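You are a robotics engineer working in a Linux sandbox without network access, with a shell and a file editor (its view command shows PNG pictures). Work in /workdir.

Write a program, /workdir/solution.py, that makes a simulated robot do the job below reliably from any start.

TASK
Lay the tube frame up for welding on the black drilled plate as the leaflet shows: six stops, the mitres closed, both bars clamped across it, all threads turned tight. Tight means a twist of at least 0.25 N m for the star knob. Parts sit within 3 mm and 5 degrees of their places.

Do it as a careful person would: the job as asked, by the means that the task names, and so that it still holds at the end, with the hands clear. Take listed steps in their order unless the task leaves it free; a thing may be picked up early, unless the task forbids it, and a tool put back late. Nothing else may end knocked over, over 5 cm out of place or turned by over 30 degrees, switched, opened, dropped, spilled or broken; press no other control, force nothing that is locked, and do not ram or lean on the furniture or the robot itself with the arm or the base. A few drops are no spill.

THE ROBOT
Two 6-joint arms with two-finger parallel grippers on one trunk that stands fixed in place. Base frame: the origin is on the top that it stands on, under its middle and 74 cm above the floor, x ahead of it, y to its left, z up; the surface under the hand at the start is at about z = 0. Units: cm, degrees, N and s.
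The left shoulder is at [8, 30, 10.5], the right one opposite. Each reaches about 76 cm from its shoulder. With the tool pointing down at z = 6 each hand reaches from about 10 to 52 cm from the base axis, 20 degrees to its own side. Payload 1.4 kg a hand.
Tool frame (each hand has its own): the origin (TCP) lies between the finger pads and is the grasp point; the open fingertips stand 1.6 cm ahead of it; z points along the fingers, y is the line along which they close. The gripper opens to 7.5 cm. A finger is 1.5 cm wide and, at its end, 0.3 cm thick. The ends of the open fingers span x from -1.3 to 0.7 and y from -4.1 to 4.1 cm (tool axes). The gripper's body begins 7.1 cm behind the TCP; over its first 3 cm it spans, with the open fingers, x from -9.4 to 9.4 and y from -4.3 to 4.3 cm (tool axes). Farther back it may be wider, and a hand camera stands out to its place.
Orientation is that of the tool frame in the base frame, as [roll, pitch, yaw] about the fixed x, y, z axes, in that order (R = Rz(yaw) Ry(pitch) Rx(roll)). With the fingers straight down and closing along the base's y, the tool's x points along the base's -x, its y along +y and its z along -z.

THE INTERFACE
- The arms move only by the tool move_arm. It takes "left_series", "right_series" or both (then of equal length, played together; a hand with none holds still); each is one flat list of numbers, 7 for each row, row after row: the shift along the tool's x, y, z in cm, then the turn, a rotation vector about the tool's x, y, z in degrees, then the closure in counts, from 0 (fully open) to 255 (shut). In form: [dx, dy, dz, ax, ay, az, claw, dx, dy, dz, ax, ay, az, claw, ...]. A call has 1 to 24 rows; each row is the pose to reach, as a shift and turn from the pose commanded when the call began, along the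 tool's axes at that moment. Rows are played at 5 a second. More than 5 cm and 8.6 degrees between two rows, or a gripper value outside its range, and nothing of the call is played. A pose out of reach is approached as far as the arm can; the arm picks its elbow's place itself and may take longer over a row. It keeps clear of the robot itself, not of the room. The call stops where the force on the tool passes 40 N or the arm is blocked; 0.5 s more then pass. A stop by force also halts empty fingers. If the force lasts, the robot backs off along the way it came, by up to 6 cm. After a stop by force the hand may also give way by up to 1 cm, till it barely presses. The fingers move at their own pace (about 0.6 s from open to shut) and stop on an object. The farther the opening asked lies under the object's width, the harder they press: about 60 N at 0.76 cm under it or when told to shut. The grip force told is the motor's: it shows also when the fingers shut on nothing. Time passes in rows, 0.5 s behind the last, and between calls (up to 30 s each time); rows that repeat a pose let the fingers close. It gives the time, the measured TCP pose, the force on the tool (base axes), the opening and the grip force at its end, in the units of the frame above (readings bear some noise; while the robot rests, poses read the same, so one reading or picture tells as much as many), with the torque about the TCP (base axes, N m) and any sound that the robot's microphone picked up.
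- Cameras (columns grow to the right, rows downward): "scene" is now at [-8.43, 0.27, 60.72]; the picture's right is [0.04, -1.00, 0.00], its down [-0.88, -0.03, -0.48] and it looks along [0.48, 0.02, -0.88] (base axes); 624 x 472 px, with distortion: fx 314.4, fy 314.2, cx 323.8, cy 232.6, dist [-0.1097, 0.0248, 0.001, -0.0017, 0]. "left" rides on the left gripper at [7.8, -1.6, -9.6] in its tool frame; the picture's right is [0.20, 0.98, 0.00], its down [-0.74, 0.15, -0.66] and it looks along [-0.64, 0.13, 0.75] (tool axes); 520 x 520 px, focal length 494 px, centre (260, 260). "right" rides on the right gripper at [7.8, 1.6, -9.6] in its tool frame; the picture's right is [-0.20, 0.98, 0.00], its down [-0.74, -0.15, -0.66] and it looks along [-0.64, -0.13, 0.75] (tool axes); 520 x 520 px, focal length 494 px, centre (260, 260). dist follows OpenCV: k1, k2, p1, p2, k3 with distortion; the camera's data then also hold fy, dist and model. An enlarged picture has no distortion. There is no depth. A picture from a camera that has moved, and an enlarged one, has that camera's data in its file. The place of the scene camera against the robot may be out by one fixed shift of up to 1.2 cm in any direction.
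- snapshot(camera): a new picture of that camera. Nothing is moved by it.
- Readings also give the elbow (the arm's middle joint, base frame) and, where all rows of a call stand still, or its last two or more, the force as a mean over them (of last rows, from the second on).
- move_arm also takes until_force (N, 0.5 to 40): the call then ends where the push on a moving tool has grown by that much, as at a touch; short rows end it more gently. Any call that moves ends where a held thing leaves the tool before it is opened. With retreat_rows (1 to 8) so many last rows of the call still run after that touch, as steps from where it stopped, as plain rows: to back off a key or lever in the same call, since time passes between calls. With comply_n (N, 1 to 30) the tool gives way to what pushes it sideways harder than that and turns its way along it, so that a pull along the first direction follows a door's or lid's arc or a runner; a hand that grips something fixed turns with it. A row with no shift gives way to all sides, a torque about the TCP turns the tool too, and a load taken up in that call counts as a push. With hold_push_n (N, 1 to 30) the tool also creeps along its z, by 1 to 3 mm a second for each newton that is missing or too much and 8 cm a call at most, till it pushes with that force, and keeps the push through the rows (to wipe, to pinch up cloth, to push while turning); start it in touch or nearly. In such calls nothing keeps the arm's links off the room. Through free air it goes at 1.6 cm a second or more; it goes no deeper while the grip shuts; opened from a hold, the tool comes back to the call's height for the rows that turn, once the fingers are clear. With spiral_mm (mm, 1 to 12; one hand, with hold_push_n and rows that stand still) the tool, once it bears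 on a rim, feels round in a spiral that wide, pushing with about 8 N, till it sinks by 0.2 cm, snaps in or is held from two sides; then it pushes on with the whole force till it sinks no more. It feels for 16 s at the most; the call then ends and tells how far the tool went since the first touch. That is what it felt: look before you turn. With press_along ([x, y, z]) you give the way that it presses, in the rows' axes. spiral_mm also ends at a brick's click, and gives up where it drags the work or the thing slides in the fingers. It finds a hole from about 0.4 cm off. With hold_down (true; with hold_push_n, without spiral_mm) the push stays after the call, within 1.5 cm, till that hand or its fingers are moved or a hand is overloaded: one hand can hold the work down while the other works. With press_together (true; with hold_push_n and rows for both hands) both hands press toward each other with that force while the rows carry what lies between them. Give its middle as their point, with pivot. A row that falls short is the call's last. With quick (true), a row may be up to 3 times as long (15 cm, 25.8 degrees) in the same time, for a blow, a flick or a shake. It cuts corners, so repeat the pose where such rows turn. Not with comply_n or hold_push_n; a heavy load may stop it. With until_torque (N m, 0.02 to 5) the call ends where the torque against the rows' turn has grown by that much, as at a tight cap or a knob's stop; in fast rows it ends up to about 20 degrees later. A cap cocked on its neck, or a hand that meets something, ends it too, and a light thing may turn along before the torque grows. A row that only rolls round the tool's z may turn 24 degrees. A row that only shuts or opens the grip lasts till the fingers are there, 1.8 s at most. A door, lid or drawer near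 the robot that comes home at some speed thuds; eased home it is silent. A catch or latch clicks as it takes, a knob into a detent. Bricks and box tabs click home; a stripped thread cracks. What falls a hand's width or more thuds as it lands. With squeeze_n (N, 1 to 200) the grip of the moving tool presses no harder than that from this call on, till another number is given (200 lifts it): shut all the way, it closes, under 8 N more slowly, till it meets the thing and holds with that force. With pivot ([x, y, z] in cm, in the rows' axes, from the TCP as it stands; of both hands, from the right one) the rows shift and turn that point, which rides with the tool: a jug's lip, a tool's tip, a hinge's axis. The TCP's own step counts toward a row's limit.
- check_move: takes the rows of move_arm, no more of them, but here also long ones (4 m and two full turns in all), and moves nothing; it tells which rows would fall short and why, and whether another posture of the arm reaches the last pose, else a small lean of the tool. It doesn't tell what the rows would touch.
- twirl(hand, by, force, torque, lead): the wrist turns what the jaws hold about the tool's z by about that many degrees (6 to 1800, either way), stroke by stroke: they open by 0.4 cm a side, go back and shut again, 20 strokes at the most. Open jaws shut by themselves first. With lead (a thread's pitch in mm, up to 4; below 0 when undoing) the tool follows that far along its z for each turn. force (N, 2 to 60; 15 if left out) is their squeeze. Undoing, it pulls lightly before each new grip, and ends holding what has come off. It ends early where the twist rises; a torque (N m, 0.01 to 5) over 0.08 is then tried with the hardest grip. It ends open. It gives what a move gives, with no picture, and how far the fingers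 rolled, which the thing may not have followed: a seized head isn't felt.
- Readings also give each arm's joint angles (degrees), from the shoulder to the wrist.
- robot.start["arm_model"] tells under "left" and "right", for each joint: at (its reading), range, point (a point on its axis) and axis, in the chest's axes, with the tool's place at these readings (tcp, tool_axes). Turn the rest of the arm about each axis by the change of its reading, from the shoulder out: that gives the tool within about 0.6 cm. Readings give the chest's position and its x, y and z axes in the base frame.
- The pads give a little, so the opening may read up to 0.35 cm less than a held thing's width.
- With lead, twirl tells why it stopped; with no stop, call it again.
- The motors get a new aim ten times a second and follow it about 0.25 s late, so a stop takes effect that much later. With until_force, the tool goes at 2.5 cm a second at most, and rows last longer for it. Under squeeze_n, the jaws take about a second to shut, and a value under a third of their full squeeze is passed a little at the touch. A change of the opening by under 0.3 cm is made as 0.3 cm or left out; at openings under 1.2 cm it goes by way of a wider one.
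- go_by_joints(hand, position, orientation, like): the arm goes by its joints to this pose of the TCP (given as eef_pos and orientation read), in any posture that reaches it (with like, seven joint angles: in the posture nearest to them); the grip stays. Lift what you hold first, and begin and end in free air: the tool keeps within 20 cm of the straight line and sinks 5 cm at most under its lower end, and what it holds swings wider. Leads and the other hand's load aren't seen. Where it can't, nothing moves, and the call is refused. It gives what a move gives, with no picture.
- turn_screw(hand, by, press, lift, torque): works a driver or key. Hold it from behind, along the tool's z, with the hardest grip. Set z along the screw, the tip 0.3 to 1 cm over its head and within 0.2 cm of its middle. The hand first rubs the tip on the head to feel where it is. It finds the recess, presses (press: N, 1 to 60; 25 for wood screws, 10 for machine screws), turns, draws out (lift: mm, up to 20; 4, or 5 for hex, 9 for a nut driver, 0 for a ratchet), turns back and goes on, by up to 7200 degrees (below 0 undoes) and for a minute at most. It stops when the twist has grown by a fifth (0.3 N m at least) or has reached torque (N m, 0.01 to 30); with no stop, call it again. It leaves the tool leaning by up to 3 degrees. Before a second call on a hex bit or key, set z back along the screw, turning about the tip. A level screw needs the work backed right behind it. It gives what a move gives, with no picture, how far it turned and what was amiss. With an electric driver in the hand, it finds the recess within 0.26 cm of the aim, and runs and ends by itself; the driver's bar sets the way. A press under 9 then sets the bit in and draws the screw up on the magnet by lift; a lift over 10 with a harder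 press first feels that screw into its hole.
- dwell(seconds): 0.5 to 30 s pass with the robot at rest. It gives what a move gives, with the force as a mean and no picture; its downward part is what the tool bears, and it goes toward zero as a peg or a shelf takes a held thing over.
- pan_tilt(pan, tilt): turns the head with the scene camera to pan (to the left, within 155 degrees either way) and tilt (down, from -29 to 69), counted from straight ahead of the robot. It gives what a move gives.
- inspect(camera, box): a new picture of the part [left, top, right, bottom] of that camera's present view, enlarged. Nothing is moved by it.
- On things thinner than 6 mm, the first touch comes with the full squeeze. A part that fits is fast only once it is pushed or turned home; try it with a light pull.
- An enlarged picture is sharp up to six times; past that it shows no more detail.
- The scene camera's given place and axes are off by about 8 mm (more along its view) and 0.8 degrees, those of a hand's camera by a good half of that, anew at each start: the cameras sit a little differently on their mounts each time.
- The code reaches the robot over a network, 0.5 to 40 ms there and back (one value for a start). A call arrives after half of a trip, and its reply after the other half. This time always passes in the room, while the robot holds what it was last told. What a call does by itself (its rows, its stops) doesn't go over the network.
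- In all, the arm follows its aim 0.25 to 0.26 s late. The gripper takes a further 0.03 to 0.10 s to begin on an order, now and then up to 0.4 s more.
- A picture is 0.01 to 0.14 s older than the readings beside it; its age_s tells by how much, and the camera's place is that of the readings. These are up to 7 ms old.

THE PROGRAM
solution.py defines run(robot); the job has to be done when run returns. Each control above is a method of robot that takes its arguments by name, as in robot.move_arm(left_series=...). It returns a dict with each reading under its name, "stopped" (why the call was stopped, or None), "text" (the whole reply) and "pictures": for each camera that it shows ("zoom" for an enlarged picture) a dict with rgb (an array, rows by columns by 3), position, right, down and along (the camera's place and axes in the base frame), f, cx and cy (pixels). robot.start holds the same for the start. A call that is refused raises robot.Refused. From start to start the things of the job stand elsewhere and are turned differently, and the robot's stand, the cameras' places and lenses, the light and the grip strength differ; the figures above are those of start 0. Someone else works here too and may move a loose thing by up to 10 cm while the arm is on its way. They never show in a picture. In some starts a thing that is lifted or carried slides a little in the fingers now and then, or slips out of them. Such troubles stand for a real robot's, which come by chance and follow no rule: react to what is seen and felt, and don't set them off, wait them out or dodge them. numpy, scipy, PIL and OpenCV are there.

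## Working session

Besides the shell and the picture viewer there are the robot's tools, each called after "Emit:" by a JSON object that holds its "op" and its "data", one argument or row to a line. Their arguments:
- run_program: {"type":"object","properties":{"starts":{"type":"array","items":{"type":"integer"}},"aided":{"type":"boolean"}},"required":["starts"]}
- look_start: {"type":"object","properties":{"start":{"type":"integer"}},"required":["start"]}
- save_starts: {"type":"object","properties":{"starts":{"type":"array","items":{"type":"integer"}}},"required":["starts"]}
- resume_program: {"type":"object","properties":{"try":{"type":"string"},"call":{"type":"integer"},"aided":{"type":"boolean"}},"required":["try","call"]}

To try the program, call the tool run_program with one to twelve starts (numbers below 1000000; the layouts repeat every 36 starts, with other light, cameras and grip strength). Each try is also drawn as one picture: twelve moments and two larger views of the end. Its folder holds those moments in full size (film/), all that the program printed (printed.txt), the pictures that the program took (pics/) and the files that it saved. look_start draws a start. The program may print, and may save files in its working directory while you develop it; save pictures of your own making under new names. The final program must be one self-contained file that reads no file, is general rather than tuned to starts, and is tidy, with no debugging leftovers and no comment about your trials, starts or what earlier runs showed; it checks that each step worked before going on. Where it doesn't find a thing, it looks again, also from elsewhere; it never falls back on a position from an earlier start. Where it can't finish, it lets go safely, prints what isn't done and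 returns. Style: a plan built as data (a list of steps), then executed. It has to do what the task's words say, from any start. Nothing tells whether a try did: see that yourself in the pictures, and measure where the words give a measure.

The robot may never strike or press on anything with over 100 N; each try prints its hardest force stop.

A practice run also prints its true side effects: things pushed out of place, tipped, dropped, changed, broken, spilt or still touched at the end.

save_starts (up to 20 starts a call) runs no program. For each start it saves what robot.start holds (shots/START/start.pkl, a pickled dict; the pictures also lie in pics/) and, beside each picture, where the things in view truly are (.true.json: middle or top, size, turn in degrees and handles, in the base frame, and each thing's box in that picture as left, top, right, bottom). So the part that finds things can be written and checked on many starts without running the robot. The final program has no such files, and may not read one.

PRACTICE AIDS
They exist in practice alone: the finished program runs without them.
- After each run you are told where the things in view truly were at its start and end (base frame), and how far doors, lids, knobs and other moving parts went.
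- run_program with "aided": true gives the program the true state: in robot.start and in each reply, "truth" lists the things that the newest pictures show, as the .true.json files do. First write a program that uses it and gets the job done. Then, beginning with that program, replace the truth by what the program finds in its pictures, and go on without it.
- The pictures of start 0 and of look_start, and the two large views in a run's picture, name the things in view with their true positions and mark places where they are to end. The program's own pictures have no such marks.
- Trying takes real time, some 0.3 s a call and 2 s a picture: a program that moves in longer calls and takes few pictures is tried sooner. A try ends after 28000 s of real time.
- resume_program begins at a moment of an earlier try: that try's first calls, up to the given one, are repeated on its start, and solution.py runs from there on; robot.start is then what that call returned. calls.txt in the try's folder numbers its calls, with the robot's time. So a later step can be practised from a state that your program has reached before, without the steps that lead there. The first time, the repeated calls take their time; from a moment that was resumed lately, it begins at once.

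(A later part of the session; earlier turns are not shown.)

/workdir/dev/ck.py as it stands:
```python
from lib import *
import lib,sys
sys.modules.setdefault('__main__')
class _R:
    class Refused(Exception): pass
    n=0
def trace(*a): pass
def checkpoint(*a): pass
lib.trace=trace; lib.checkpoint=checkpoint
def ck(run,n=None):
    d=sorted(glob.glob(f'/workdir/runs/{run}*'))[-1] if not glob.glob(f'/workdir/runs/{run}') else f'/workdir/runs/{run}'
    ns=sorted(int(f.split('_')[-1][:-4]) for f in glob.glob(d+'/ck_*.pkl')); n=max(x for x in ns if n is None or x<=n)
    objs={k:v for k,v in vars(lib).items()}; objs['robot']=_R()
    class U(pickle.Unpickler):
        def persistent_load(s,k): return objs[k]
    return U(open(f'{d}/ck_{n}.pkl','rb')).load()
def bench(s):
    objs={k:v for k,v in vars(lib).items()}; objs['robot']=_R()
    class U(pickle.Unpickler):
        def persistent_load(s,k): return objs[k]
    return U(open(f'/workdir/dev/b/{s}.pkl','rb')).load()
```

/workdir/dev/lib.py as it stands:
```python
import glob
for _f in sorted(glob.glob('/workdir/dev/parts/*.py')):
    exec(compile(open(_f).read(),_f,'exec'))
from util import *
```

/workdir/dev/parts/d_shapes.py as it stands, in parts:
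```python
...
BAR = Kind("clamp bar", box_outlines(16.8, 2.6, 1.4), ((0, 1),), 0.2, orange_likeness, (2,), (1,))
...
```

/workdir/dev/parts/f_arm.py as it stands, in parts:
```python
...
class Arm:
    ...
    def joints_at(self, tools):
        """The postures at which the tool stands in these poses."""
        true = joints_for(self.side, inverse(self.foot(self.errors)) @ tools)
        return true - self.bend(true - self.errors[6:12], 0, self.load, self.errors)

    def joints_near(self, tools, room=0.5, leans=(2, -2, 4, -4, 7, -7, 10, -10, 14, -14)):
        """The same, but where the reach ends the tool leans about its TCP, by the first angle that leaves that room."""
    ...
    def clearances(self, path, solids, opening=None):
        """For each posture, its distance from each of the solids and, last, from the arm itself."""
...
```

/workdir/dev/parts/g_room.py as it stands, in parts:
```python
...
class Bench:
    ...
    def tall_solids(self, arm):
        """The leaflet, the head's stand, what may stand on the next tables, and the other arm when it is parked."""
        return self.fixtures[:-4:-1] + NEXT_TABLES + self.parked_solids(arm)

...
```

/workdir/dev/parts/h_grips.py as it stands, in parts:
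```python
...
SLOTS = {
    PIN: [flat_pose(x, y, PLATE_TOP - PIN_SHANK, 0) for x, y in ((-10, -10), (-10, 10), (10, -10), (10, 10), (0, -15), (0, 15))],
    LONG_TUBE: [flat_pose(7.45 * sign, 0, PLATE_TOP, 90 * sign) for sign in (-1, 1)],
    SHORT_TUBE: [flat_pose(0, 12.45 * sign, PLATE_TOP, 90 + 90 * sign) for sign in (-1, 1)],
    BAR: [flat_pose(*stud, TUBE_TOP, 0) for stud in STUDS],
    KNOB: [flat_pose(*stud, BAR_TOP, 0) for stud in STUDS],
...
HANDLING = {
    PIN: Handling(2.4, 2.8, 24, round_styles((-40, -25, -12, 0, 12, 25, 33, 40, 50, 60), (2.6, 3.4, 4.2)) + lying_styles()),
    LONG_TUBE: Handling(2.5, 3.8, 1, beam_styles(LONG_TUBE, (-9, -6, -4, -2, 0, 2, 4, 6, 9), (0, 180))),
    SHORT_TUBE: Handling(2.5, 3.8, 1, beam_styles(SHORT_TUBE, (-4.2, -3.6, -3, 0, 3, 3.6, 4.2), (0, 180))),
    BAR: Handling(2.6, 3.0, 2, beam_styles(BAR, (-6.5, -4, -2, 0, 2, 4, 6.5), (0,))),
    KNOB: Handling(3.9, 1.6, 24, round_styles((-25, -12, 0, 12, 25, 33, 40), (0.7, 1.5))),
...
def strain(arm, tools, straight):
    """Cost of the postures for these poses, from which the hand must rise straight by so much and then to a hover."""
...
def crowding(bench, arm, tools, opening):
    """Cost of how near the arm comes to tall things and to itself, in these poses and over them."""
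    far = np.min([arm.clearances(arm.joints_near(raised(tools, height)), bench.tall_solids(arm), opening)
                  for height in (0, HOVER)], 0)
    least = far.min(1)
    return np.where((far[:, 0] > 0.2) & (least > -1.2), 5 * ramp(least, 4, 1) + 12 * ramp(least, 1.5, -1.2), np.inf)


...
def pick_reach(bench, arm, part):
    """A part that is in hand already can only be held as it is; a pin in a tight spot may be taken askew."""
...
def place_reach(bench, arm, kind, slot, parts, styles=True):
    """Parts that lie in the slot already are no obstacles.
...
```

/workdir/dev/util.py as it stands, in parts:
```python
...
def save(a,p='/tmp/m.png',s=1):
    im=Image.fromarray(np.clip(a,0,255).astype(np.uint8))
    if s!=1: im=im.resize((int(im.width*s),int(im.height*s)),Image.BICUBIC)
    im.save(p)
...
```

Emit:
{"op": "run_program", "data": {
  "starts": [12,17,19,22,11,13,14,20,23,24],
  "aided": true
}}

```text
start 12: the program ran to its end; ended at 1206 s after 722 calls; force stops 0; side effects: none; picture: runs/043_start12/film.png
truly, at the start (base frame, cm): stop pin middle [50.5, -58.3, 2.7], turned -119.0 degrees; stop pin middle [43.3, -50.8, 2.7], turned 139.0 degrees; stop pin middle [8.1, -47.9, 2.7], turned -23.0 degrees; stop pin middle [20.9, -70.0, 2.7], turned -69.0 degrees; stop pin middle [25.2, -47.9, 2.7], turned 80.0 degrees; long mitred tube middle [37.2, -6.1, 1.3], turned -7.0 degrees; long mitred tube middle [37.9, 0.2, 1.3], turned 1.0 degrees; short mitred tube middle [43.6, 8.2, 1.3], turned 21.0 degrees; short mitred tube middle [25.0, 18.5, 1.3], turned -63.0 degrees; orange clamp bar middle [31.5, -65.0, 0.7], turned -89.0 degrees; orange clamp bar middle [34.2, -70.5, 0.7], turned -85.0 degrees; star knob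 middle [49.1, -17.4, 1.5], turned -90.0 degrees; star knob middle [56.7, -61.3, 1.5], turned -110.0 degrees; yellow spatter cup middle [30.5, 67.5, 1.7], turned -82.0 degrees
truly, at the end (base frame, cm): stop pin middle [44.5, -19.0, 5.0], turned -146.0 degrees; stop pin middle [24.5, -39.0, 5.0], turned -118.0 degrees; stop pin middle [34.5, -44.0, 5.0], turned -54.0 degrees; stop pin middle [34.5, -14.0, 5.0], turned 36.0 degrees; stop pin middle [24.5, -19.0, 5.0], turned -11.0 degrees; stop pin middle [44.5, -39.0, 5.0], turned -101.0 degrees; long mitred tube middle [26.9, -29.1, 5.8], turned -90.0 degrees; long mitred tube middle [42.1, -28.9, 5.8], turned 90.0 degrees; short mitred tube middle [34.6, -41.3, 5.8], turned 0.0 degrees; short mitred tube middle [34.4, -16.7, 5.8], turned -180.0 degrees; orange clamp bar middle [34.5, -34.1, 7.7], turned -90.0 degrees; orange clamp bar middle [34.5, -23.9, 7.7], turned -90.0 degrees; star knob middle [34.5, -34.0, 9.9], turned -103.0 degrees; star knob middle [34.5, -24.0, 9.9], turned -148.0 degrees
TRUE pins 6 | lo 0.10,-0.15 z5.8 y0.0 | lo 0.10,-0.15 z5.8 y0.0 | sh 0.10,0.15 z5.8 y0.0 | sh 0.10,0.15 z5.8 y0.0 | cl 0.00,-0.10 z7.7 y0.0 | cl 0.00,0.10 z7.7 y0.0 | st 0.00,0.00 z9.9 | st 0.00,0.00 z9.9
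2036s cpu 113 [('insp', 99, 162, 0), ('go_b', 5, 16, 0), ('move', 489, 1486, 3933), ('snap', 111, 163, 0), ('chec', 18, 4, 54)]

start 17: the program ran to its end; ended at 1468 s after 801 calls; force stops 0; side effects: none; picture: runs/043_start17/film.png
truly, at the start (base frame, cm): stop pin middle [42.9, -38.1, 1.2], turned -84.0 degrees; stop pin middle [15.4, -8.7, 2.7], turned 60.0 degrees; stop pin middle [18.3, -21.5, 2.7], turned 23.0 degrees; stop pin middle [31.7, -38.7, 2.7], turned -106.0 degrees; stop pin middle [48.3, -34.8, 2.7], turned -155.0 degrees; stop pin middle [44.4, -45.4, 2.7], turned -119.0 degrees; long mitred tube middle [30.0, 3.9, 1.3], turned -171.0 degrees; long mitred tube middle [37.2, 11.9, 1.3], turned 3.0 degrees; short mitred tube middle [35.1, 18.8, 1.3], turned 5.0 degrees; short mitred tube middle [42.0, 30.5, 1.3], turned -4.0 degrees; orange clamp bar middle [5.4, -44.5, 0.7], turned -96.0 degrees; orange clamp bar middle [11.8, -60.9, 0.7], turned -152.0 degrees; star knob middle [25.6, -38.5, 1.5], turned -107.0 degrees; frame leaflet middle [64.3, -23.8, 13.3], turned -96.0 degrees
truly, at the end (base frame, cm): stop pin middle [44.5, -9.0, 5.0], turned 134.0 degrees; stop pin middle [34.5, -34.0, 5.0], turned -11.0 degrees; stop pin middle [34.5, -4.0, 5.0], turned -21.0 degrees; stop pin middle [44.5, -29.0, 5.0], turned 91.0 degrees; stop pin middle [24.5, -9.0, 5.0], turned -143.0 degrees; stop pin middle [24.5, -29.0, 5.0], turned -56.0 degrees; long mitred tube middle [26.9, -19.0, 5.8], turned -90.0 degrees; long mitred tube middle [42.1, -18.9, 5.8], turned 90.0 degrees; short mitred tube middle [34.4, -31.3, 5.8], turned 1.0 degrees; short mitred tube middle [34.4, -6.7, 5.8], turned 180.0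 degrees; orange clamp bar middle [34.5, -24.0, 7.7], turned -90.0 degrees; orange clamp bar middle [34.4, -13.9, 7.7], turned -90.0 degrees; star knob middle [34.5, -14.0, 9.9], turned 1.0 degrees; star knob middle [34.5, -24.0, 9.9], turned -133.0 degrees
While trying to set the six stops: a stop pin is not where it was
TRUE pins 6 | lo -0.00,-0.15 z5.8 y0.0 | lo 0.10,-0.15 z5.8 y0.0 | sh -0.10,0.15 z5.8 y1.0 | sh 0.10,0.15 z5.8 y0.0 | cl 0.00,0.00 z7.7 y0.0 | cl -0.10,0.10 z7.7 y0.0 | st 0.00,0.00 z9.9 | st 0.00,0.00 z9.9
2249s cpu 142 [('insp', 119, 191, 0), ('go_b', 5, 15, 0), ('move', 544, 1655, 4848), ('snap', 115, 161, 0), ('chec', 18, 4, 54)]

start 19: the program ran to its end; ended at 1563 s after 922 calls; force stops 0; side effects: none; picture: runs/043_start19/film.png
truly, at the start (base frame, cm): stop pin middle [58.6, -45.2, 2.7], turned 126.0 degrees; stop pin middle [14.1, -20.1, 2.7], turned 83.0 degrees; stop pin middle [16.4, -25.0, 2.7], turned 61.0 degrees; stop pin middle [63.6, -33.3, 2.7], turned 97.0 degrees; stop pin middle [15.3, -29.9, 2.7], turned -140.0 degrees; stop pin middle [55.2, -29.1, 2.7], turned 58.0 degrees; long mitred tube middle [11.5, -1.1, 1.3], turned -80.0 degrees; long mitred tube middle [37.0, 20.2, 1.3], turned -167.0 degrees; short mitred tube middle [37.0, 27.6, 1.3], turned 2.0 degrees; short mitred tube middle [46.3, 41.1, 1.3], turned -172.0 degrees; orange clamp bar middle [39.4, -48.8, 0.7], turned -96.0 degrees; orange clamp bar middle [16.3, -45.4, 0.7], turned -157.0 degrees; star knob middle [52.9, -36.0, 1.5], turned 95.0 degrees; star knob middle [25.9, -61.7, 1.5], turned 115.0 degrees; frame leaflet middle [64.9, 1.6, 13.3], turned -91.0 degrees
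truly, at the end (base frame, cm): stop pin middle [24.5, 1.0, 5.0], turned 153.0 degrees; stop pin middle [44.5, -19.0, 5.0], turned -180.0 degrees; stop pin middle [34.5, 6.0, 5.0], turned 30.0 degrees; stop pin middle [24.5, -19.0, 5.0], turned -168.0 degrees; stop pin middle [44.5, 1.0, 5.0], turned 172.0 degrees; stop pin middle [34.5, -24.0, 5.0], turned 153.0 degrees; long mitred tube middle [26.9, -9.0, 5.8], turned -90.0 degrees; long mitred tube middle [42.1, -9.0, 5.8], turned 90.0 degrees; short mitred tube middle [34.5, -21.2, 5.8], turned 0.0 degrees; short mitred tube middle [34.5, 3.3, 5.8], turned 180.0 degrees; orange clamp bar middle [34.4, -3.9, 7.7], turned -90.0 degrees; orange clamp bar middle [34.4, -13.9, 7.7], turned -90.0 degrees; star knob middle [34.5, -14.0, 9.9], turned -76.0 degrees; star knob middle [34.5, -4.0, 9.9], turned -170.0 degrees
While trying to set the six stops: a stop pin is not where it was
While trying to set the six stops: a stop pin is not where it was
While trying to lay the bars across: the right hand cannot get to a pose on its way
While trying to lay the bars across: the right hand cannot get to a pose on its way
2439s cpu 206 [('insp', 153, 237, 0), ('go_b', 32, 37, 0), ('move', 579, 1667, 4809), ('snap', 139, 188, 0), ('chec', 19, 4, 57)]

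start 22: the program ran to its end; ended at 1272 s after 743 calls; force stops 0; side effects: none; picture: runs/043_start22/film.png
truly, at the start (base frame, cm): stop pin middle [48.9, -27.6, 2.7], turned 15.0 degrees; stop pin middle [16.1, -31.9, 2.7], turned 1.0 degrees; stop pin middle [5.7, -59.7, 2.7], turned -60.0 degrees; stop pin middle [20.8, -66.2, 2.7], turned -70.0 degrees; stop pin middle [45.3, -74.1, 2.7], turned 0.0 degrees; stop pin middle [27.0, -48.6, 2.7], turned -91.0 degrees; long mitred tube middle [20.0, -7.1, 1.3], turned 14.0 degrees; long mitred tube middle [35.0, 2.0, 1.3], turned 6.0 degrees; short mitred tube middle [44.4, 10.0, 1.3], turned 178.0 degrees; short mitred tube middle [38.4, 23.8, 1.3], turned -4.0 degrees; orange clamp bar middle [13.5, -55.0, 0.7], turned 16.0 degrees; orange clamp bar middle [29.2, -71.2, 0.7], turned -89.0 degrees; star knob middle [43.7, -51.4, 1.5], turned -109.0 degrees
truly, at the end (base frame, cm): stop pin middle [24.5, -19.0, 5.0], turned -3.0 degrees; stop pin middle [44.5, -39.0, 5.0], turned -151.0 degrees; stop pin middle [34.5, -14.0, 5.0], turned 67.0 degrees; stop pin middle [34.5, -44.0, 5.0], turned 79.0 degrees; stop pin middle [44.5, -19.0, 5.0], turned -14.0 degrees; stop pin middle [24.5, -39.0, 5.0], turned 13.0 degrees; long mitred tube middle [42.1, -28.9, 5.8], turned 90.0 degrees; long mitred tube middle [26.9, -29.1, 5.8], turned -90.0 degrees; short mitred tube middle [34.4, -16.7, 5.8], turned -180.0 degrees; short mitred tube middle [34.5, -41.3, 5.8], turned 1.0 degrees; orange clamp bar middle [34.5, -23.9, 7.7], turned 90.0 degrees; orange clamp bar middle [34.5, -33.9, 7.7], turned -90.0 degrees; star knob middle [34.5, -34.0, 9.9], turned 32.0 degrees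; star knob middle [34.5, -24.0, 9.9], turned 138.0 degrees
TRUE pins 6 | lo 0.10,-0.15 z5.8 y0.0 | lo 0.10,-0.15 z5.8 y0.0 | sh 0.00,0.15 z5.8 y1.0 | sh 0.10,0.15 z5.8 y0.0 | cl 0.00,0.10 z7.7 y0.0 | cl 0.00,0.10 z7.7 y0.0 | st 0.00,0.00 z9.9 | st 0.00,0.00 z9.9
2040s cpu 123 [('insp', 102, 180, 0), ('go_b', 5, 14, 0), ('move', 504, 1458, 4085), ('snap', 114, 158, 0), ('chec', 18, 4, 54)]

start 11: the program ran to its end; ended at 1224 s after 729 calls; force stops 0; side effects: none; picture: runs/043_start11/film.png
truly, at the start (base frame, cm): stop pin middle [18.0, -64.3, 2.7], turned -110.0 degrees; stop pin middle [11.3, -55.2, 2.7], turned 20.0 degrees; stop pin middle [43.7, -61.3, 2.7], turned -95.0 degrees; stop pin middle [6.9, -45.4, 2.7], turned 149.0 degrees; stop pin middle [20.6, -40.8, 2.7], turned -30.0 degrees; long mitred tube middle [23.5, -8.4, 1.3], turned -170.0 degrees; long mitred tube middle [45.6, 1.2, 1.3], turned 5.0 degrees; short mitred tube middle [22.8, 3.7, 1.3], turned -39.0 degrees; short mitred tube middle [40.6, 15.3, 1.3], turned 155.0 degrees; orange clamp bar middle [31.5, -65.3, 0.7], turned -71.0 degrees; orange clamp bar middle [21.4, -77.6, 0.7], turned 115.0 degrees; star knob middle [39.5, -51.9, 1.5], turned -34.0 degrees; star knob middle [55.6, -61.1, 1.5], turned -117.0 degrees
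truly, at the end (base frame, cm): stop pin middle [34.5, -44.0, 5.0], turned 25.0 degrees; stop pin middle [24.5, -39.0, 5.0], turned 95.0 degrees; stop pin middle [24.5, -19.0, 5.0], turned -98.0 degrees; stop pin middle [44.5, -19.0, 5.0], turned -16.0 degrees; stop pin middle [44.5, -39.0, 5.0], turned 163.0 degrees; stop pin middle [34.5, -14.0, 5.0], turned -133.0 degrees; long mitred tube middle [26.9, -28.9, 5.8], turned -90.0 degrees; long mitred tube middle [42.1, -28.9, 5.8], turned 90.0 degrees; short mitred tube middle [34.5, -16.7, 5.8], turned 180.0 degrees; short mitred tube middle [34.5, -41.2, 5.8], turned 0.0 degrees; orange clamp bar middle [34.6, -23.9, 7.7], turned -90.0 degrees; orange clamp bar middle [34.5, -33.9, 7.7], turned 90.0 degrees; star knob middle [34.5, -34.0, 9.9], turned 27.0 degrees; star knob middle [34.5, -24.0, 9.9], turned 171.0 degrees
TRUE pins 6 | lo -0.10,-0.15 z5.8 y0.0 | lo 0.10,-0.15 z5.8 y0.0 | sh 0.00,0.25 z5.8 y0.0 | sh -0.00,0.15 z5.8 y0.0 | cl 0.00,0.10 z7.7 y0.0 | cl 0.10,0.10 z7.7 y0.0 | st 0.00,0.00 z9.9 | st 0.00,0.00 z9.9
1999s cpu 129 [('insp', 105, 183, 0), ('go_b', 5, 20, 0), ('move', 486, 1375, 3899), ('snap', 115, 163, 0), ('chec', 18, 4, 54)]

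start 13: the program ran to its end; ended at 1462 s after 893 calls; force stops 0; side effects: none; picture: runs/043_start13/film.png
truly, at the start (base frame, cm): stop pin middle [11.4, -58.3, 2.7], turned 88.0 degrees; stop pin middle [27.2, -48.7, 2.7], turned 173.0 degrees; stop pin middle [55.8, -55.9, 2.7], turned 77.0 degrees; stop pin middle [27.0, -66.9, 2.7], turned -70.0 degrees; stop pin middle [39.5, -68.2, 2.7], turned -26.0 degrees; long mitred tube middle [15.8, -20.5, 1.3], turned 78.0 degrees; long mitred tube middle [23.4, 2.6, 1.3], turned 9.0 degrees; short mitred tube middle [41.5, 23.4, 1.3], turned -160.0 degrees; short mitred tube middle [46.5, 13.6, 1.3], turned 10.0 degrees; orange clamp bar middle [13.4, -44.8, 0.7], turned -7.0 degrees; orange clamp bar middle [18.1, -83.1, 0.7], turned -158.0 degrees; star knob middle [49.7, -70.7, 1.5], turned 0.0 degrees; star knob middle [45.6, -50.7, 1.5], turned -39.0 degrees
truly, at the end (base frame, cm): stop pin middle [24.5, -39.0, 5.0], turned -169.0 degrees; stop pin middle [44.5, -39.0, 5.0], turned -9.0 degrees; stop pin middle [34.5, -14.0, 5.0], turned 27.0 degrees; stop pin middle [34.5, -44.0, 5.0], turned 68.0 degrees; stop pin middle [24.5, -19.0, 5.0], turned 35.0 degrees; stop pin middle [44.5, -19.0, 5.0], turned -31.0 degrees; long mitred tube middle [42.1, -28.8, 5.8], turned 90.0 degrees; long mitred tube middle [26.9, -29.0, 5.8], turned -90.0 degrees; short mitred tube middle [34.4, -16.7, 5.8], turned -180.0 degrees; short mitred tube middle [34.4, -41.3, 5.8], turned 1.0 degrees; orange clamp bar middle [34.4, -34.0, 7.7], turned 90.0 degrees; orange clamp bar middle [34.6, -24.0, 7.7], turned -90.0 degrees; star knob middle [34.5, -24.0, 9.9], turned 158.0 degrees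; star knob middle [34.5, -34.0, 9.9], turned 132.0 degrees
While trying to lay the long tubes: the long tube is not seen to lie where it was put
Not done: short tube 1 seems to be off its place.
TRUE pins 6 | lo -0.00,-0.15 z5.8 y0.0 | lo 0.20,-0.15 z5.8 y0.0 | sh -0.10,0.15 z5.8 y1.0 | sh 0.10,0.15 z5.8 y0.0 | cl -0.10,0.00 z7.7 y0.0 | cl 0.10,0.00 z7.7 y0.0 | st 0.00,0.00 z9.9 | st 0.00,0.00 z9.9
2370s cpu 145 [('insp', 145, 230, 0), ('go_b', 5, 18, 0), ('move', 584, 1660, 4769), ('snap', 137, 184, 0), ('chec', 22, 5, 66)]

start 14: the program ran to its end; ended at 2698 s after 1068 calls; force stops 0; side effects: none; picture: runs/043_start14/film.png
truly, at the start (base frame, cm): stop pin middle [17.1, 0.7, 2.7], turned -62.0 degrees; stop pin middle [50.9, -25.8, 2.7], turned 20.0 degrees; stop pin middle [22.8, -18.7, 2.7], turned -149.0 degrees; stop pin middle [38.0, -44.6, 2.7], turned 173.0 degrees; stop pin middle [56.5, -21.7, 2.7], turned -89.0 degrees; long mitred tube middle [27.8, 23.7, 1.3], turned -171.0 degrees; long mitred tube middle [29.2, 31.1, 1.3], turned -175.0 degrees; short mitred tube middle [25.1, 41.4, 1.3], turned 151.0 degrees; short mitred tube middle [39.5, 52.1, 1.3], turned 1.0 degrees; orange clamp bar middle [30.6, -35.5, 0.7], turned -89.0 degrees; orange clamp bar middle [26.4, -40.0, 0.7], turned -92.0 degrees; star knob middle [8.2, -17.0, 1.5], turned -65.0 degrees; star knob middle [45.2, -22.2, 1.5], turned -67.0 degrees; frame leaflet middle [63.9, 4.0, 13.3], turned -86.0 degrees
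truly, at the end (base frame, cm): stop pin middle [34.5, 16.0, 5.0], turned -3.0 degrees; stop pin middle [24.5, 11.0, 5.0], turned 20.0 degrees; stop pin middle [40.3, 0.1, 5.7], turned 140.0 degrees; stop pin middle [34.5, -14.0, 5.0], turned -52.0 degrees; stop pin middle [44.5, -9.0, 5.0], turned -59.0 degrees; stop pin middle [24.5, -9.0, 5.0], turned 50.0 degrees; long mitred tube middle [27.8, 23.7, 1.3], turned -171.0 degrees; long mitred tube middle [29.2, 31.1, 1.3], turned -175.0 degrees; short mitred tube middle [25.1, 41.4, 1.3], turned 151.0 degrees; short mitred tube middle [39.5, 52.1, 1.3], turned 1.0 degrees; orange clamp bar middle [30.6, -35.5, 0.7], turned -89.0 degrees; orange clamp bar middle [26.4, -40.0, 0.7], turned -92.0 degrees; star knob middle [8.2, -17.0, 1.5], turned -65.0 degrees; star knob middle [45.2, -22.2, 1.5], turned -67.0 degrees
While trying to set the six stops: the left arm was stopped: stopped in row 15 (left hand): the held thing left the tool; the commanded pose is now the measured one
While trying to set the six stops: no stop pin is found that can be brought to its place
While trying to set the six stops: no stop pin is found that can be brought to its place
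While trying to set the six stops: no stop pin is found that can be brought to its place
While trying to set the six stops: no stop pin is found that can be brought to its place
While trying to set the six stops: no stop pin is found that can be brought to its place
While trying to set the six stops: no stop pin is found that can be brought to its place
While trying to set the six stops: no stop pin is found that can be brought to its place
While trying to set the six stops: no stop pin is found that can be brought to its place
While trying to set the six stops: no stop pin is found that can be brought to its place
While trying to set the six stops: no stop pin is found that can be brought to its place
While trying to set the six stops: no stop pin is found that can be brought to its place
Not done: set the six stops.
Not done: lay the long tubes.
Not done: true up the long tubes.
Not done: lay the short tubes.
Not done: close the mitres.
Not done: check the frame.
Not done: lay the bars across.
Not done: square the bars.
Not done: start the star knobs.
Not done: tighten the star knobs.
Not done: check the work.
TRUE pins 5 | lo -22.70,0.75 z1.3 y9.0!! | lo 22.70,14.15 z1.3 y9.0!! | sh -9.40,52.85 z1.3 y-29.0!! | sh 9.40,-27.95 z1.3 y-29.0!! | cl -3.90,-31.50 z0.7 y1.0!! | cl -3.90,-41.50 z0.7 y1.0!! | st 10.70,-18.20 z1.5!! | st 10.70,-28.20 z1.5!!
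3487s cpu 479 [('insp', 210, 299, 0), ('go_b', 4, 14, 0), ('move', 626, 2333, 9248), ('snap', 222, 289, 0), ('chec', 6, 2, 18)]

start 20: the program ran to its end; ended at 1418 s after 778 calls; force stops 0; side effects: none; picture: runs/043_start20/film.png
truly, at the start (base frame, cm): stop pin middle [12.7, -6.2, 2.7], turned 27.0 degrees; stop pin middle [19.2, -23.5, 2.7], turned -126.0 degrees; stop pin middle [31.7, -24.2, 2.7], turned -170.0 degrees; stop pin middle [14.1, -18.7, 2.7], turned -132.0 degrees; long mitred tube middle [37.1, 20.1, 1.3], turned -1.0 degrees; long mitred tube middle [28.4, 28.0, 1.3], turned 5.0 degrees; short mitred tube middle [23.5, 51.4, 1.3], turned -24.0 degrees; short mitred tube middle [31.4, 35.0, 1.3], turned -3.0 degrees; orange clamp bar middle [8.2, -43.3, 0.7], turned 73.0 degrees; orange clamp bar middle [41.8, -38.4, 0.7], turned -37.0 degrees; star knob middle [39.0, -26.2, 1.5], turned -56.0 degrees; star knob middle [19.4, -54.0, 1.5], turned 170.0 degrees; frame leaflet middle [55.7, -7.2, 13.3], turned -95.0 degrees
truly, at the end (base frame, cm): stop pin middle [19.5, 6.0, 5.0], turned 101.0 degrees; stop pin middle [29.5, 11.0, 5.0], turned -124.0 degrees; stop pin middle [39.5, -14.0, 5.0], turned 54.0 degrees; stop pin middle [29.5, -19.0, 5.0], turned 54.0 degrees; stop pin middle [19.5, -14.0, 5.0], turned -123.0 degrees; stop pin middle [39.5, 6.0, 5.0], turned -82.0 degrees; long mitred tube middle [21.9, -4.0, 5.8], turned -90.0 degrees; long mitred tube middle [37.1, -3.8, 5.8], turned 90.0 degrees; short mitred tube middle [29.4, 8.4, 5.8], turned -180.0 degrees; short mitred tube middle [29.4, -16.3, 5.8], turned 0.0 degrees; orange clamp bar middle [29.5, -9.1, 7.7], turned 90.0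 degrees; orange clamp bar middle [29.6, 1.1, 7.7], turned -90.0 degrees; star knob middle [29.5, 1.0, 9.9], turned 174.0 degrees; star knob middle [29.5, -9.0, 9.9], turned -130.0 degrees
TRUE pins 6 | lo -0.00,-0.15 z5.8 y0.0 | lo 0.20,-0.15 z5.8 y0.0 | sh -0.10,0.15 z5.8 y0.0 | sh 0.10,0.05 z5.8 y0.0 | cl 0.00,-0.10 z7.7 y0.0 | cl 0.10,0.10 z7.7 y0.0 | st 0.00,0.00 z9.9 | st 0.00,0.00 z9.9
2102s cpu 146 [('insp', 106, 168, 0), ('go_b', 6, 15, 0), ('move', 528, 1504, 4518), ('snap', 120, 167, 0), ('chec', 18, 4, 54)]

start 23: the program ran to its end; ended at 1026 s after 801 calls; force stops 0; side effects: none; picture: runs/043_start23/film.png
truly, at the start (base frame, cm): stop pin middle [35.4, -20.8, 2.7], turned 58.0 degrees; stop pin middle [13.2, -26.6, 2.7], turned -30.0 degrees; stop pin middle [11.3, 10.7, 2.7], turned -48.0 degrees; stop pin middle [44.9, -3.9, 2.7], turned 18.0 degrees; stop pin middle [29.6, -30.0, 2.7], turned 120.0 degrees; stop pin middle [18.7, -31.9, 2.7], turned -45.0 degrees; long mitred tube middle [27.3, 39.3, 1.3], turned 6.0 degrees; long mitred tube middle [19.5, 46.7, 1.3], turned -175.0 degrees; short mitred tube middle [27.9, 52.6, 1.3], turned -1.0 degrees; short mitred tube middle [28.6, 63.6, 1.3], turned -121.0 degrees; orange clamp bar middle [9.0, -17.6, 0.7], turned -102.0 degrees; orange clamp bar middle [56.0, -20.2, 0.7], turned -169.0 degrees; star knob middle [37.5, -6.9, 1.5], turned 84.0 degrees; star knob middle [43.5, -29.6, 1.5], turned -63.0 degrees; frame leaflet middle [53.5, 24.0, 13.3], turned -92.0 degrees
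truly, at the end (base frame, cm): stop pin middle [29.5, 1.0, 5.0], turned -171.0 degrees; stop pin middle [29.5, 31.0, 5.0], turned 45.0 degrees; stop pin middle [39.5, 26.0, 5.0], turned -137.0 degrees; stop pin middle [19.5, 26.0, 5.0], turned 12.0 degrees; stop pin middle [19.5, 6.0, 5.0], turned -169.0 degrees; stop pin middle [39.5, 6.0, 5.0], turned -76.0 degrees; long mitred tube middle [21.9, 15.9, 5.8], turned -90.0 degrees; long mitred tube middle [37.1, 15.9, 5.8], turned 90.0 degrees; short mitred tube middle [29.5, 3.7, 5.8], turned 0.0 degrees; short mitred tube middle [29.5, 28.2, 5.8], turned 180.0 degrees; orange clamp bar middle [29.5, 20.9, 7.7], turned -90.0 degrees; orange clamp bar middle [56.0, -20.2, 0.7], turned -169.0 degrees; star knob middle [37.5, -6.9, 1.5], turned 84.0 degrees; star knob middle [43.5, -29.6, 1.5], turned -63.0 degrees
While trying to set the six stops: the stop pin is not seen to lie where it was put
While trying to close the mitres: the short tube is not seen to lie where it was put
While trying to lay the bars across: no clamp bar is found that can be brought to its place
While trying to lay the bars across: no clamp bar is found that can be brought to its place
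While trying to lay the bars across: no clamp bar is found that can be brought to its place
While trying to lay the bars across: no clamp bar is found that can be brought to its place
While trying to lay the bars across: no clamp bar is found that can be brought to its place
While trying to lay the bars across: no clamp bar is found that can be brought to its place
While trying to lay the bars across: no clamp bar is found that can be brought to its place
While trying to lay the bars across: no clamp bar is found that can be brought to its place
While trying to lay the bars across: no clamp bar is found that can be brought to its place
While trying to lay the bars across: no clamp bar is found that can be brought to its place
Not done: lay the bars across.
Not done: square the bars.
Not done: start the star knobs.
Not done: tighten the star knobs.
Not done: check the work.
TRUE pins 6 | lo 0.10,-0.15 z5.8 y0.0 | lo -0.10,-0.15 z5.8 y0.0 | sh 0.00,0.15 z5.8 y0.0 | sh -0.00,0.25 z5.8 y0.0 | cl 0.00,9.90 z7.7 y0.0!! | cl 0.00,-0.10 z7.7 y0.0 | st 8.00,-17.90 z1.5!! | st 8.00,-27.90 z1.5!!
2030s cpu 256 [('insp', 355, 514, 0), ('go_b', 4, 16, 0), ('move', 332, 990, 2887), ('snap', 97, 138, 0), ('chec', 13, 3, 39)]

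start 24: the program ran to its end; ended at 1345 s after 783 calls; force stops 0; side effects: none; picture: runs/043_start24/film.png
truly, at the start (base frame, cm): stop pin middle [56.6, -7.6, 2.7], turned -109.0 degrees; stop pin middle [35.6, -15.3, 2.7], turned 133.0 degrees; stop pin middle [18.3, 4.2, 2.7], turned -105.0 degrees; stop pin middle [24.7, 2.1, 2.7], turned 81.0 degrees; stop pin middle [16.4, 13.7, 2.7], turned 105.0 degrees; stop pin middle [14.1, -8.6, 1.2], turned -103.0 degrees; long mitred tube middle [24.3, 44.2, 1.3], turned 4.0 degrees; long mitred tube middle [18.1, 51.3, 1.3], turned 3.0 degrees; short mitred tube middle [40.9, 59.5, 1.3], turned -19.0 degrees; short mitred tube middle [15.2, 68.4, 1.3], turned 1.0 degrees; orange clamp bar middle [30.7, -25.7, 0.7], turned -98.0 degrees; orange clamp bar middle [62.8, -17.8, 0.7], turned 98.0 degrees; star knob middle [43.0, -2.6, 1.5], turned 80.0 degrees; star knob middle [49.3, 18.2, 1.5], turned -70.0 degrees; frame leaflet middle [65.0, 20.5, 13.3], turned -85.0 degrees
truly, at the end (base frame, cm): stop pin middle [34.5, 6.0, 5.0], turned -89.0 degrees; stop pin middle [24.5, 11.0, 5.0], turned 101.0 degrees; stop pin middle [34.5, 36.0, 5.0], turned -34.0 degrees; stop pin middle [24.5, 31.0, 5.0], turned 124.0 degrees; stop pin middle [44.5, 31.0, 5.0], turned 149.0 degrees; stop pin middle [44.5, 11.0, 5.0], turned 72.0 degrees; long mitred tube middle [26.9, 21.0, 5.8], turned -90.0 degrees; long mitred tube middle [42.1, 21.1, 5.8], turned 90.0 degrees; short mitred tube middle [34.5, 8.7, 5.8], turned 0.0 degrees; short mitred tube middle [34.5, 33.3, 5.8], turned -179.0 degrees; orange clamp bar middle [34.5, 16.0, 7.7], turned 90.0 degrees; orange clamp bar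 middle [34.6, 26.1, 7.7], turned -90.0 degrees; star knob middle [34.5, 16.0, 9.9], turned -74.0 degrees; star knob middle [34.5, 26.0, 9.9], turned 84.0 degrees
TRUE pins 6 | lo -0.00,-0.15 z5.8 y0.0 | lo 0.10,-0.15 z5.8 y0.0 | sh 0.00,0.15 z5.8 y0.0 | sh -0.00,0.15 z5.8 y1.0 | cl 0.00,0.00 z7.7 y0.0 | cl 0.10,0.10 z7.7 y0.0 | st 0.00,0.00 z9.9 | st 0.00,0.00 z9.9
2031s cpu 122 [('insp', 109, 174, 0), ('go_b', 5, 15, 0), ('move', 529, 1455, 4342), ('snap', 121, 174, 0), ('chec', 19, 5, 57)]
```

```bash
cd /workdir/dev; grep -n "carry\|stock\|SETBACK\|search\|TEXT move" ../runs/043_start14/trace.txt | cut -c1-420 | head -34; echo; grep -n "carry cl\|stock\|SETBACK\|search" ../runs/043_start23/trace.txt | cut -c1-520 | head -24
```

```text
1:[12] stock [('clamp ', 31.0, -34.6, 0.7, 0, 0.97), ('blue b', 30.5, -24.5, 1.4, 0, 0.79), ('long t', 29.7, 32.0, 1.2, 0, 0.9), ('star k', 8.7, -16.1, 1.5, 0, 0.85), ('long t', 28.3, 24.6, 1.2, 0, 0.83), ('stop p', 17.5, 1.6, 2.7, 0, 0.81), ('stop p', 51.4, -25.0, 2.7, 0, 0.81), ('star k', 45.7, -21.3, 1.5, 0, 0.8), ('stop p', 57.0, -20.9, 2.7, 0, 0.8), ('stop p', 23.2, -17.6, 2.7, 24, 0.66)] {'stop pin': 2, 'short 
5:[32] stock [('clamp ', 31.0, -34.6, 0.7, 0, 1.0), ('clamp ', 26.9, -39.1, 0.7, 0, 0.98), ('blue b', 30.5, -24.5, 1.4, 0, 0.79), ('short ', 40.0, 53.0, 1.2, 0, 0.93), ('long t', 29.7, 32.0, 1.2, 0, 0.93), ('long t', 28.3, 24.6, 1.2, 0, 0.88), ('star k', 45.7, -21.3, 1.5, 0, 0.88), ('short ', 25.6, 42.3, 1.2, 0, 0.86), ('stop p', 17.5, 1.6, 2.7, 0, 0.84), ('stop p', 28.0, -48.0, 2.7, 0, 0.83), ('star k', 8.7, -16.1, 
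12:[80] carry stop pin right 0 7.74 [ -6.89 -49.85  -0.  ] [-10.  -10.    2.3] [-41.   5. 118.  46.  -5. -16.] [ 49.   2. 115.  51.   2.   8.] 5.20
26:[101] carry stop pin right 4 7.88 [  3.47 -45.61   0.01] [ -0.  -15.    2.3] [-25.  18. 101.  49.  -6. -22.] [ 31.  12. 103.  59.  10.  56.] 5.20
40:[121] carry stop pin left 5 8.13 [-17.46  -0.33   0.02] [ 0.  15.   2.3] [-71.  11. 109.  57. -12. -79.] [-27.  11. 105.  59. -11. -62.] 5.20
54:[147] carry stop pin right 1 8.77 [ 16.42 -26.8    0.01] [-10.   10.    2.3] [ 5. 28. 89. 38.  3.  7.] [ 69.  32.  76.  56. -20. -54.] 5.20
68:[173] carry stop pin left 3 9.07 [-11.88 -20.43   0.24] [10.  10.   2.3] [-70.  44.  62.  53.  -9. -32.] [ -32.   34.   74.   72.   -0. -103.] 5.20
74:[191] TEXT move_arm ['stopped in row 15 (left hand): the held thing left the tool; the commanded pose is now the measured one']
75:[191] SETBACK the left arm was stopped: stopped in row 15 (left hand): the held thing left the tool; the commanded pose is now the measured one
80:[218] stock [('clamp ', 31.0, -34.6, 0.7, 0, 1.0), ('clamp ', 26.9, -39.1, 0.7, 0, 0.98), ('blue b', 30.5, -24.5, 1.4, 0, 0.8), ('long t', 29.7, 32.0, 1.2, 0, 0.94), ('short ', 40.0, 53.0, 1.2, 0, 0.93), ('short ', 25.6, 42.3, 1.2, 0, 0.87), ('long t', 28.3, 24.6, 1.2, 0, 0.87), ('star k', 45.7, -21.3, 1.5, 0, 0.85), ('star k', 8.7, -16.1, 1.5, 0, 0.85), ('stop p', 57.0, -20.9, 2.7, 0, 0.78)] {'stop pin': 1}
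84:[218] carry stop pin right 2 12.68 [ 22.   -22.73  -0.  ] [ 10.  -10.    2.3] [  -3.   49.   60.   65.   23. -106.] [ 14.  37.  75.  68.  24. -92.] 5.20
98:[243] search right [13.06 -0.33  0.  ] [] {'stop pin': 1}
99:[246] search right [-28.72 -51.09   0.  ] [] {'stop pin': 1}
100:[249] search right [-32.49  28.44   0.  ] [] {'stop pin': 1}
101:[252] search right [ 4.65 13.36  0.  ] [] {'stop pin': 1}
102:[255] search right [ 25.35 -20.19   0.  ] [] {'stop pin': 1}
103:[261] search left [-20.7   60.25   0.  ] [] {'stop pin': 1}
104:[265] search left [-28.46 -14.2    0.  ] [] {'stop pin': 1}
105:[268] search left [26.61 43.33  0.  ] [] {'stop pin': 1}
106:[270] search left [ -1.43 -21.2    0.  ] [] {'stop pin': 1}
107:[272] search left [16.31  2.1   0.  ] [] {'stop pin': 1}
108:[279] search right [  7.77 -53.6    0.  ] [] {'stop pin': 1}
109:[281] search right [ 8.22 37.43  0.  ] [] {'stop pin': 1}
110:[284] search right [ 35.93 -47.05   0.  ] [] {'stop pin': 1}
111:[287] search right [-26.39 -48.5    0.  ] [] {'stop pin': 1}
112:[291] search right [-12.32  15.03   0.  ] [] {'stop pin': 1}
113:[298] search left [-18.74 -24.59   0.  ] [] {'stop pin': 1}
114:[298] SETBACK no stop pin is found that can be brought to its place
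120:[321] stock [('clamp ', 31.0, -34.6, 0.7, 0, 1.0), ('clamp ', 26.9, -39.1, 0.7, 0, 0.98), ('blue b', 30.5, -24.5, 1.4, 0, 0.8), ('long t', 29.7, 32.0, 1.2, 0, 0.93), ('short ', 40.0, 53.0, 1.2, 0, 0.92), ('long t', 28.3, 24.6, 1.2, 0, 0.88), ('short ', 25.6, 42.3, 1.2, 0, 0.88), ('star k', 8.7, -16.1, 1.5, 0, 0.85), ('star k', 45.7, -21.3, 1.5, 0, 0.82)] {'stop pin': 1}
124:[325] search left [14.39 -3.61 -0.  ] [] {'stop pin': 1}
125:[328] search left [-28.41  50.21   0.  ] [] {'stop pin': 1}
126:[331] search left [-34.34 -58.26   0.  ] [] {'stop pin': 1}
127:[334] search left [17.93 27.75  0.  ] [] {'stop pin': 1}
128:[336] search left [-16.29  -2.21   0.  ] [] {'stop pin': 1}

1:[12] stock [('clamp ', 55.7, -21.1, 0.7, 0, 0.98), ('clamp ', 8.7, -18.2, 0.6, 0, 0.79), ('blue b', 24.8, -11.3, 1.4, 0, 0.72), ('star k', 37.2, -7.7, 1.5, 0, 0.99), ('stop p', 29.2, -30.8, 2.7, 0, 0.91), ('star k', 43.1, -30.5, 1.5, 0, 0.9), ('short ', 28.8, 62.8, 1.2, 0, 0.85), ('stop p', 44.7, -4.8, 2.7, 0, 0.85), ('stop p', 11.2, 10.1, 2.7, 0, 0.82), ('stop p', 35.1, -21.6, 2.7, 0, 0.81), ('stop p', 12.8, -27.3, 2.7, 0, 0.77), ('short ', 14.8, 45.7, 1.2, 0, 0.67)] {'stop pin': 1, 'long tube': 2}
5:[34] stock [('clamp ', 55.7, -21.1, 0.7, 0, 0.98), ('clamp ', 8.7, -18.2, 0.6, 0, 0.81), ('blue b', 24.8, -11.3, 1.4, 0, 0.7), ('star k', 37.2, -7.7, 1.5, 0, 0.99), ('short ', 28.9, 62.8, 1.2, 0, 0.93), ('short ', 28.1, 51.8, 1.2, 0, 0.91), ('stop p', 18.3, -32.6, 2.7, 0, 0.87), ('star k', 43.1, -30.5, 1.5, 0, 0.86), ('stop p', 44.7, -4.8, 2.7, 0, 0.85), ('stop p', 11.1, 10.1, 2.7, 0, 0.84), ('stop p', 29.2, -30.8, 2.7, 0, 0.84), ('stop p', 35.1, -21.6, 2.7, 0, 0.82), ('long t', 19.7, 46.0, 1.2, 0, 0.81), ('stop 
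71:[176] SETBACK the stop pin is not seen to lie where it was put
76:[198] stock [('clamp ', 55.7, -21.1, 0.6, 0, 0.98), ('clamp ', 8.7, -18.2, 0.7, 0, 0.78), ('blue b', 24.8, -11.3, 1.4, 0, 0.71), ('star k', 37.2, -7.7, 1.5, 0, 0.97), ('short ', 28.8, 62.8, 1.2, 0, 0.95), ('short ', 28.1, 51.8, 1.2, 0, 0.94), ('star k', 43.1, -30.5, 1.5, 0, 0.89), ('stop p', 18.3, -32.6, 2.7, 0, 0.85), ('stop p', 12.8, -27.3, 2.7, 0, 0.84), ('long t', 19.7, 46.0, 1.2, 0, 0.8), ('long t', 27.3, 38.5, 1.2, 0, 0.76)] {}
262:[441] SETBACK the short tube is not seen to lie where it was put
273:[471] stock [('clamp ', 55.7, -21.1, 0.6, 0, 0.98), ('clamp ', 8.7, -18.2, 0.6, 0, 0.81), ('blue b', 24.8, -11.3, 1.4, 0, 0.73), ('star k', 37.2, -7.7, 1.5, 0, 0.99), ('star k', 43.1, -30.5, 1.5, 0, 0.89), ('short ', 29.6, 27.7, 5.8, 0, 0.63)] {}
313:[520] carry clamp bar left 1 14.68 [-20.48 -33.58  -0.05] [0. 5. 7.] [-84.  50.  54.  69.  18.  71.] [-19.  -4. 115.  50.   6.  19.] 5.40
332:[550] SETBACK no clamp bar is found that can be brought to its place
344:[580] stock [('clamp ', 55.7, -21.1, 0.6, 0, 0.98), ('blue b', 24.8, -11.3, 1.4, 0, 0.73), ('star k', 37.2, -7.7, 1.5, 0, 0.99), ('star k', 43.1, -30.5, 1.5, 0, 0.87)] {}
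348:[580] SETBACK no clamp bar is found that can be brought to its place
360:[607] stock [('clamp ', 55.7, -21.1, 0.6, 0, 0.98), ('blue b', 24.8, -11.3, 1.4, 0, 0.71), ('star k', 37.2, -7.7, 1.5, 0, 0.99), ('star k', 43.1, -30.5, 1.5, 0, 0.88)] {}
364:[607] SETBACK no clamp bar is found that can be brought to its place
376:[634] stock [('clamp ', 55.7, -21.1, 0.6, 0, 0.98), ('blue b', 24.8, -11.3, 1.4, 0, 0.72), ('star k', 37.2, -7.7, 1.5, 0, 0.99), ('star k', 43.1, -30.5, 1.5, 0, 0.89)] {}
380:[634] SETBACK no clamp bar is found that can be brought to its place
392:[661] stock [('clamp ', 55.7, -21.1, 0.6, 0, 0.97), ('blue b', 24.8, -11.3, 1.4, 0, 0.71), ('star k', 37.2, -7.7, 1.5, 0, 0.99), ('star k', 43.1, -30.5, 1.5, 0, 0.89)] {}
396:[661] SETBACK no clamp bar is found that can be brought to its place
408:[688] stock [('clamp ', 55.7, -21.1, 0.7, 0, 0.98), ('blue b', 24.8, -11.3, 1.4, 0, 0.71), ('star k', 37.2, -7.7, 1.5, 0, 0.99), ('star k', 43.1, -30.5, 1.5, 0, 0.9)] {}
412:[688] SETBACK no clamp bar is found that can be brought to its place
424:[715] stock [('clamp ', 55.7, -21.1, 0.6, 0, 0.98), ('blue b', 24.8, -11.3, 1.4, 0, 0.71), ('star k', 37.2, -7.7, 1.5, 0, 0.99), ('star k', 43.1, -30.5, 1.5, 0, 0.89)] {}
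428:[715] SETBACK no clamp bar is found that can be brought to its place
440:[742] stock [('clamp ', 55.7, -21.1, 0.6, 0, 0.98), ('blue b', 24.8, -11.3, 1.4, 0, 0.72), ('star k', 37.2, -7.7, 1.5, 0, 0.99), ('star k', 43.1, -30.5, 1.5, 0, 0.9)] {}
444:[742] SETBACK no clamp bar is found that can be brought to its place
456:[770] stock [('clamp ', 55.7, -21.1, 0.6, 0, 0.98), ('blue b', 24.8, -11.3, 1.4, 0, 0.71), ('star k', 37.2, -7.7, 1.5, 0, 0.99), ('star k', 43.1, -30.5, 1.5, 0, 0.88)] {}
460:[770] SETBACK no clamp bar is found that can be brought to its place
```

```bash
cd /workdir/dev; cat > /tmp/b.py <<'E'
import sys; sys.path.insert(0,'/workdir/dev')
from ck import *
np.set_printoptions(precision=1,suppress=True,linewidth=220)
b=ck('043_start23',581); p=[p for p in b.loose if p.kind is BAR][0]; print(p.frame,b.failures)
for a in b.arms.values():
    pk=pick_reach(b,a,p); pl=place_reach(b,a,BAR,SLOTS[BAR][0],[p]); print(a.side,'pick',np.sort(pk.cost)[:8],np.isfinite(pk.cost).sum(),'place',np.sort(pl.cost)[:5],np.isfinite(pl.cost).sum(),'both',(pk.cost+pl.cost).min())
a=b.arms['right']; h=HANDLING[BAR]; tools=p.frame@h.spins@h.grips[:,None]; st=strain(a,tools.reshape(-1,4,4),1.5); print(np.sort(st)[:10],np.isfinite(st).sum())
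T=tools.reshape(-1,4,4)[np.isfinite(st)]
print(crowding(b,a,T,5.4)); print(a.clearances(a.joints_near(T[:6]),b.tall_solids(a),5.4)); print(a.joints_at(T[:6]))
from scipy.spatial import HalfspaceIntersection
print(b.fixtures[-1])
E
OMP_NUM_THREADS=1 python3 /tmp/b.py; ls ../runs/043_start14/tr/pano* ../runs/043_start23/tr/pano* | head -30; python3 - <<'E'
from PIL import Image
import glob
f=sorted(glob.glob('/workdir/runs/043_start14/tr/pano*'))[3]; a=Image.open(f); print(a.size)
g=sorted(glob.glob('/workdir/runs/043_start23/tr/pano*'))[4]; b=Image.open(g)
m=Image.new('RGB',(1600,700)); m.paste(a.crop((900,420,1500,945)).resize((800,700)),(0,0)); m.paste(b.crop((900,200,1900,1075)).resize((800,700)),(800,0)); m.save('/tmp/m.png')
E
```

```text
[[ -0.2  -1.    0.   26.5]
 [  1.   -0.2  -0.  -36.2]
 [  0.    0.    1.   -0.1]
 [  0.    0.    0.    1. ]] []
left pick [inf inf inf inf inf inf inf inf] 0 place [5.2 5.2 5.3 5.3 5.4] 55 both inf
right pick [inf inf inf inf inf inf inf inf] 0 place [6.4 6.6 6.7 6.8 6.9] 18 both inf
[inf inf inf inf inf inf inf inf inf inf] 0
[]
[]
[]
[[ -0.9  -0.    0.4  14.4]
 [  0.1  -1.    0.  -14.2]
 [  0.    0.   -1.    0. ]
 [  0.    0.    1.  -27. ]
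 [ -0.1   1.    0.  -28.6]
 [  1.    0.1   0.  -35.9]]
../runs/043_start14/tr/pano001.jpg
../runs/043_start14/tr/pano002.jpg
../runs/043_start14/tr/pano029.jpg
../runs/043_start14/tr/pano040.jpg
../runs/043_start14/tr/pano046.jpg
../runs/043_start14/tr/pano052.jpg
../runs/043_start14/tr/pano058.jpg
../runs/043_start14/tr/pano064.jpg
../runs/043_start14/tr/pano070.jpg
../runs/043_start14/tr/pano076.jpg
../runs/043_start14/tr/pano082.jpg
../runs/043_start14/tr/pano088.jpg
../runs/043_start14/tr/pano094.jpg
../runs/043_start23/tr/pano001.jpg
../runs/043_start23/tr/pano002.jpg
../runs/043_start23/tr/pano028.jpg
../runs/043_start23/tr/pano121.jpg
../runs/043_start23/tr/pano165.jpg
../runs/043_start23/tr/pano179.jpg
../runs/043_start23/tr/pano193.jpg
../runs/043_start23/tr/pano207.jpg
../runs/043_start23/tr/pano221.jpg
../runs/043_start23/tr/pano235.jpg
../runs/043_start23/tr/pano249.jpg
../runs/043_start23/tr/pano263.jpg
../runs/043_start23/tr/pano277.jpg
(2646, 1799)
```

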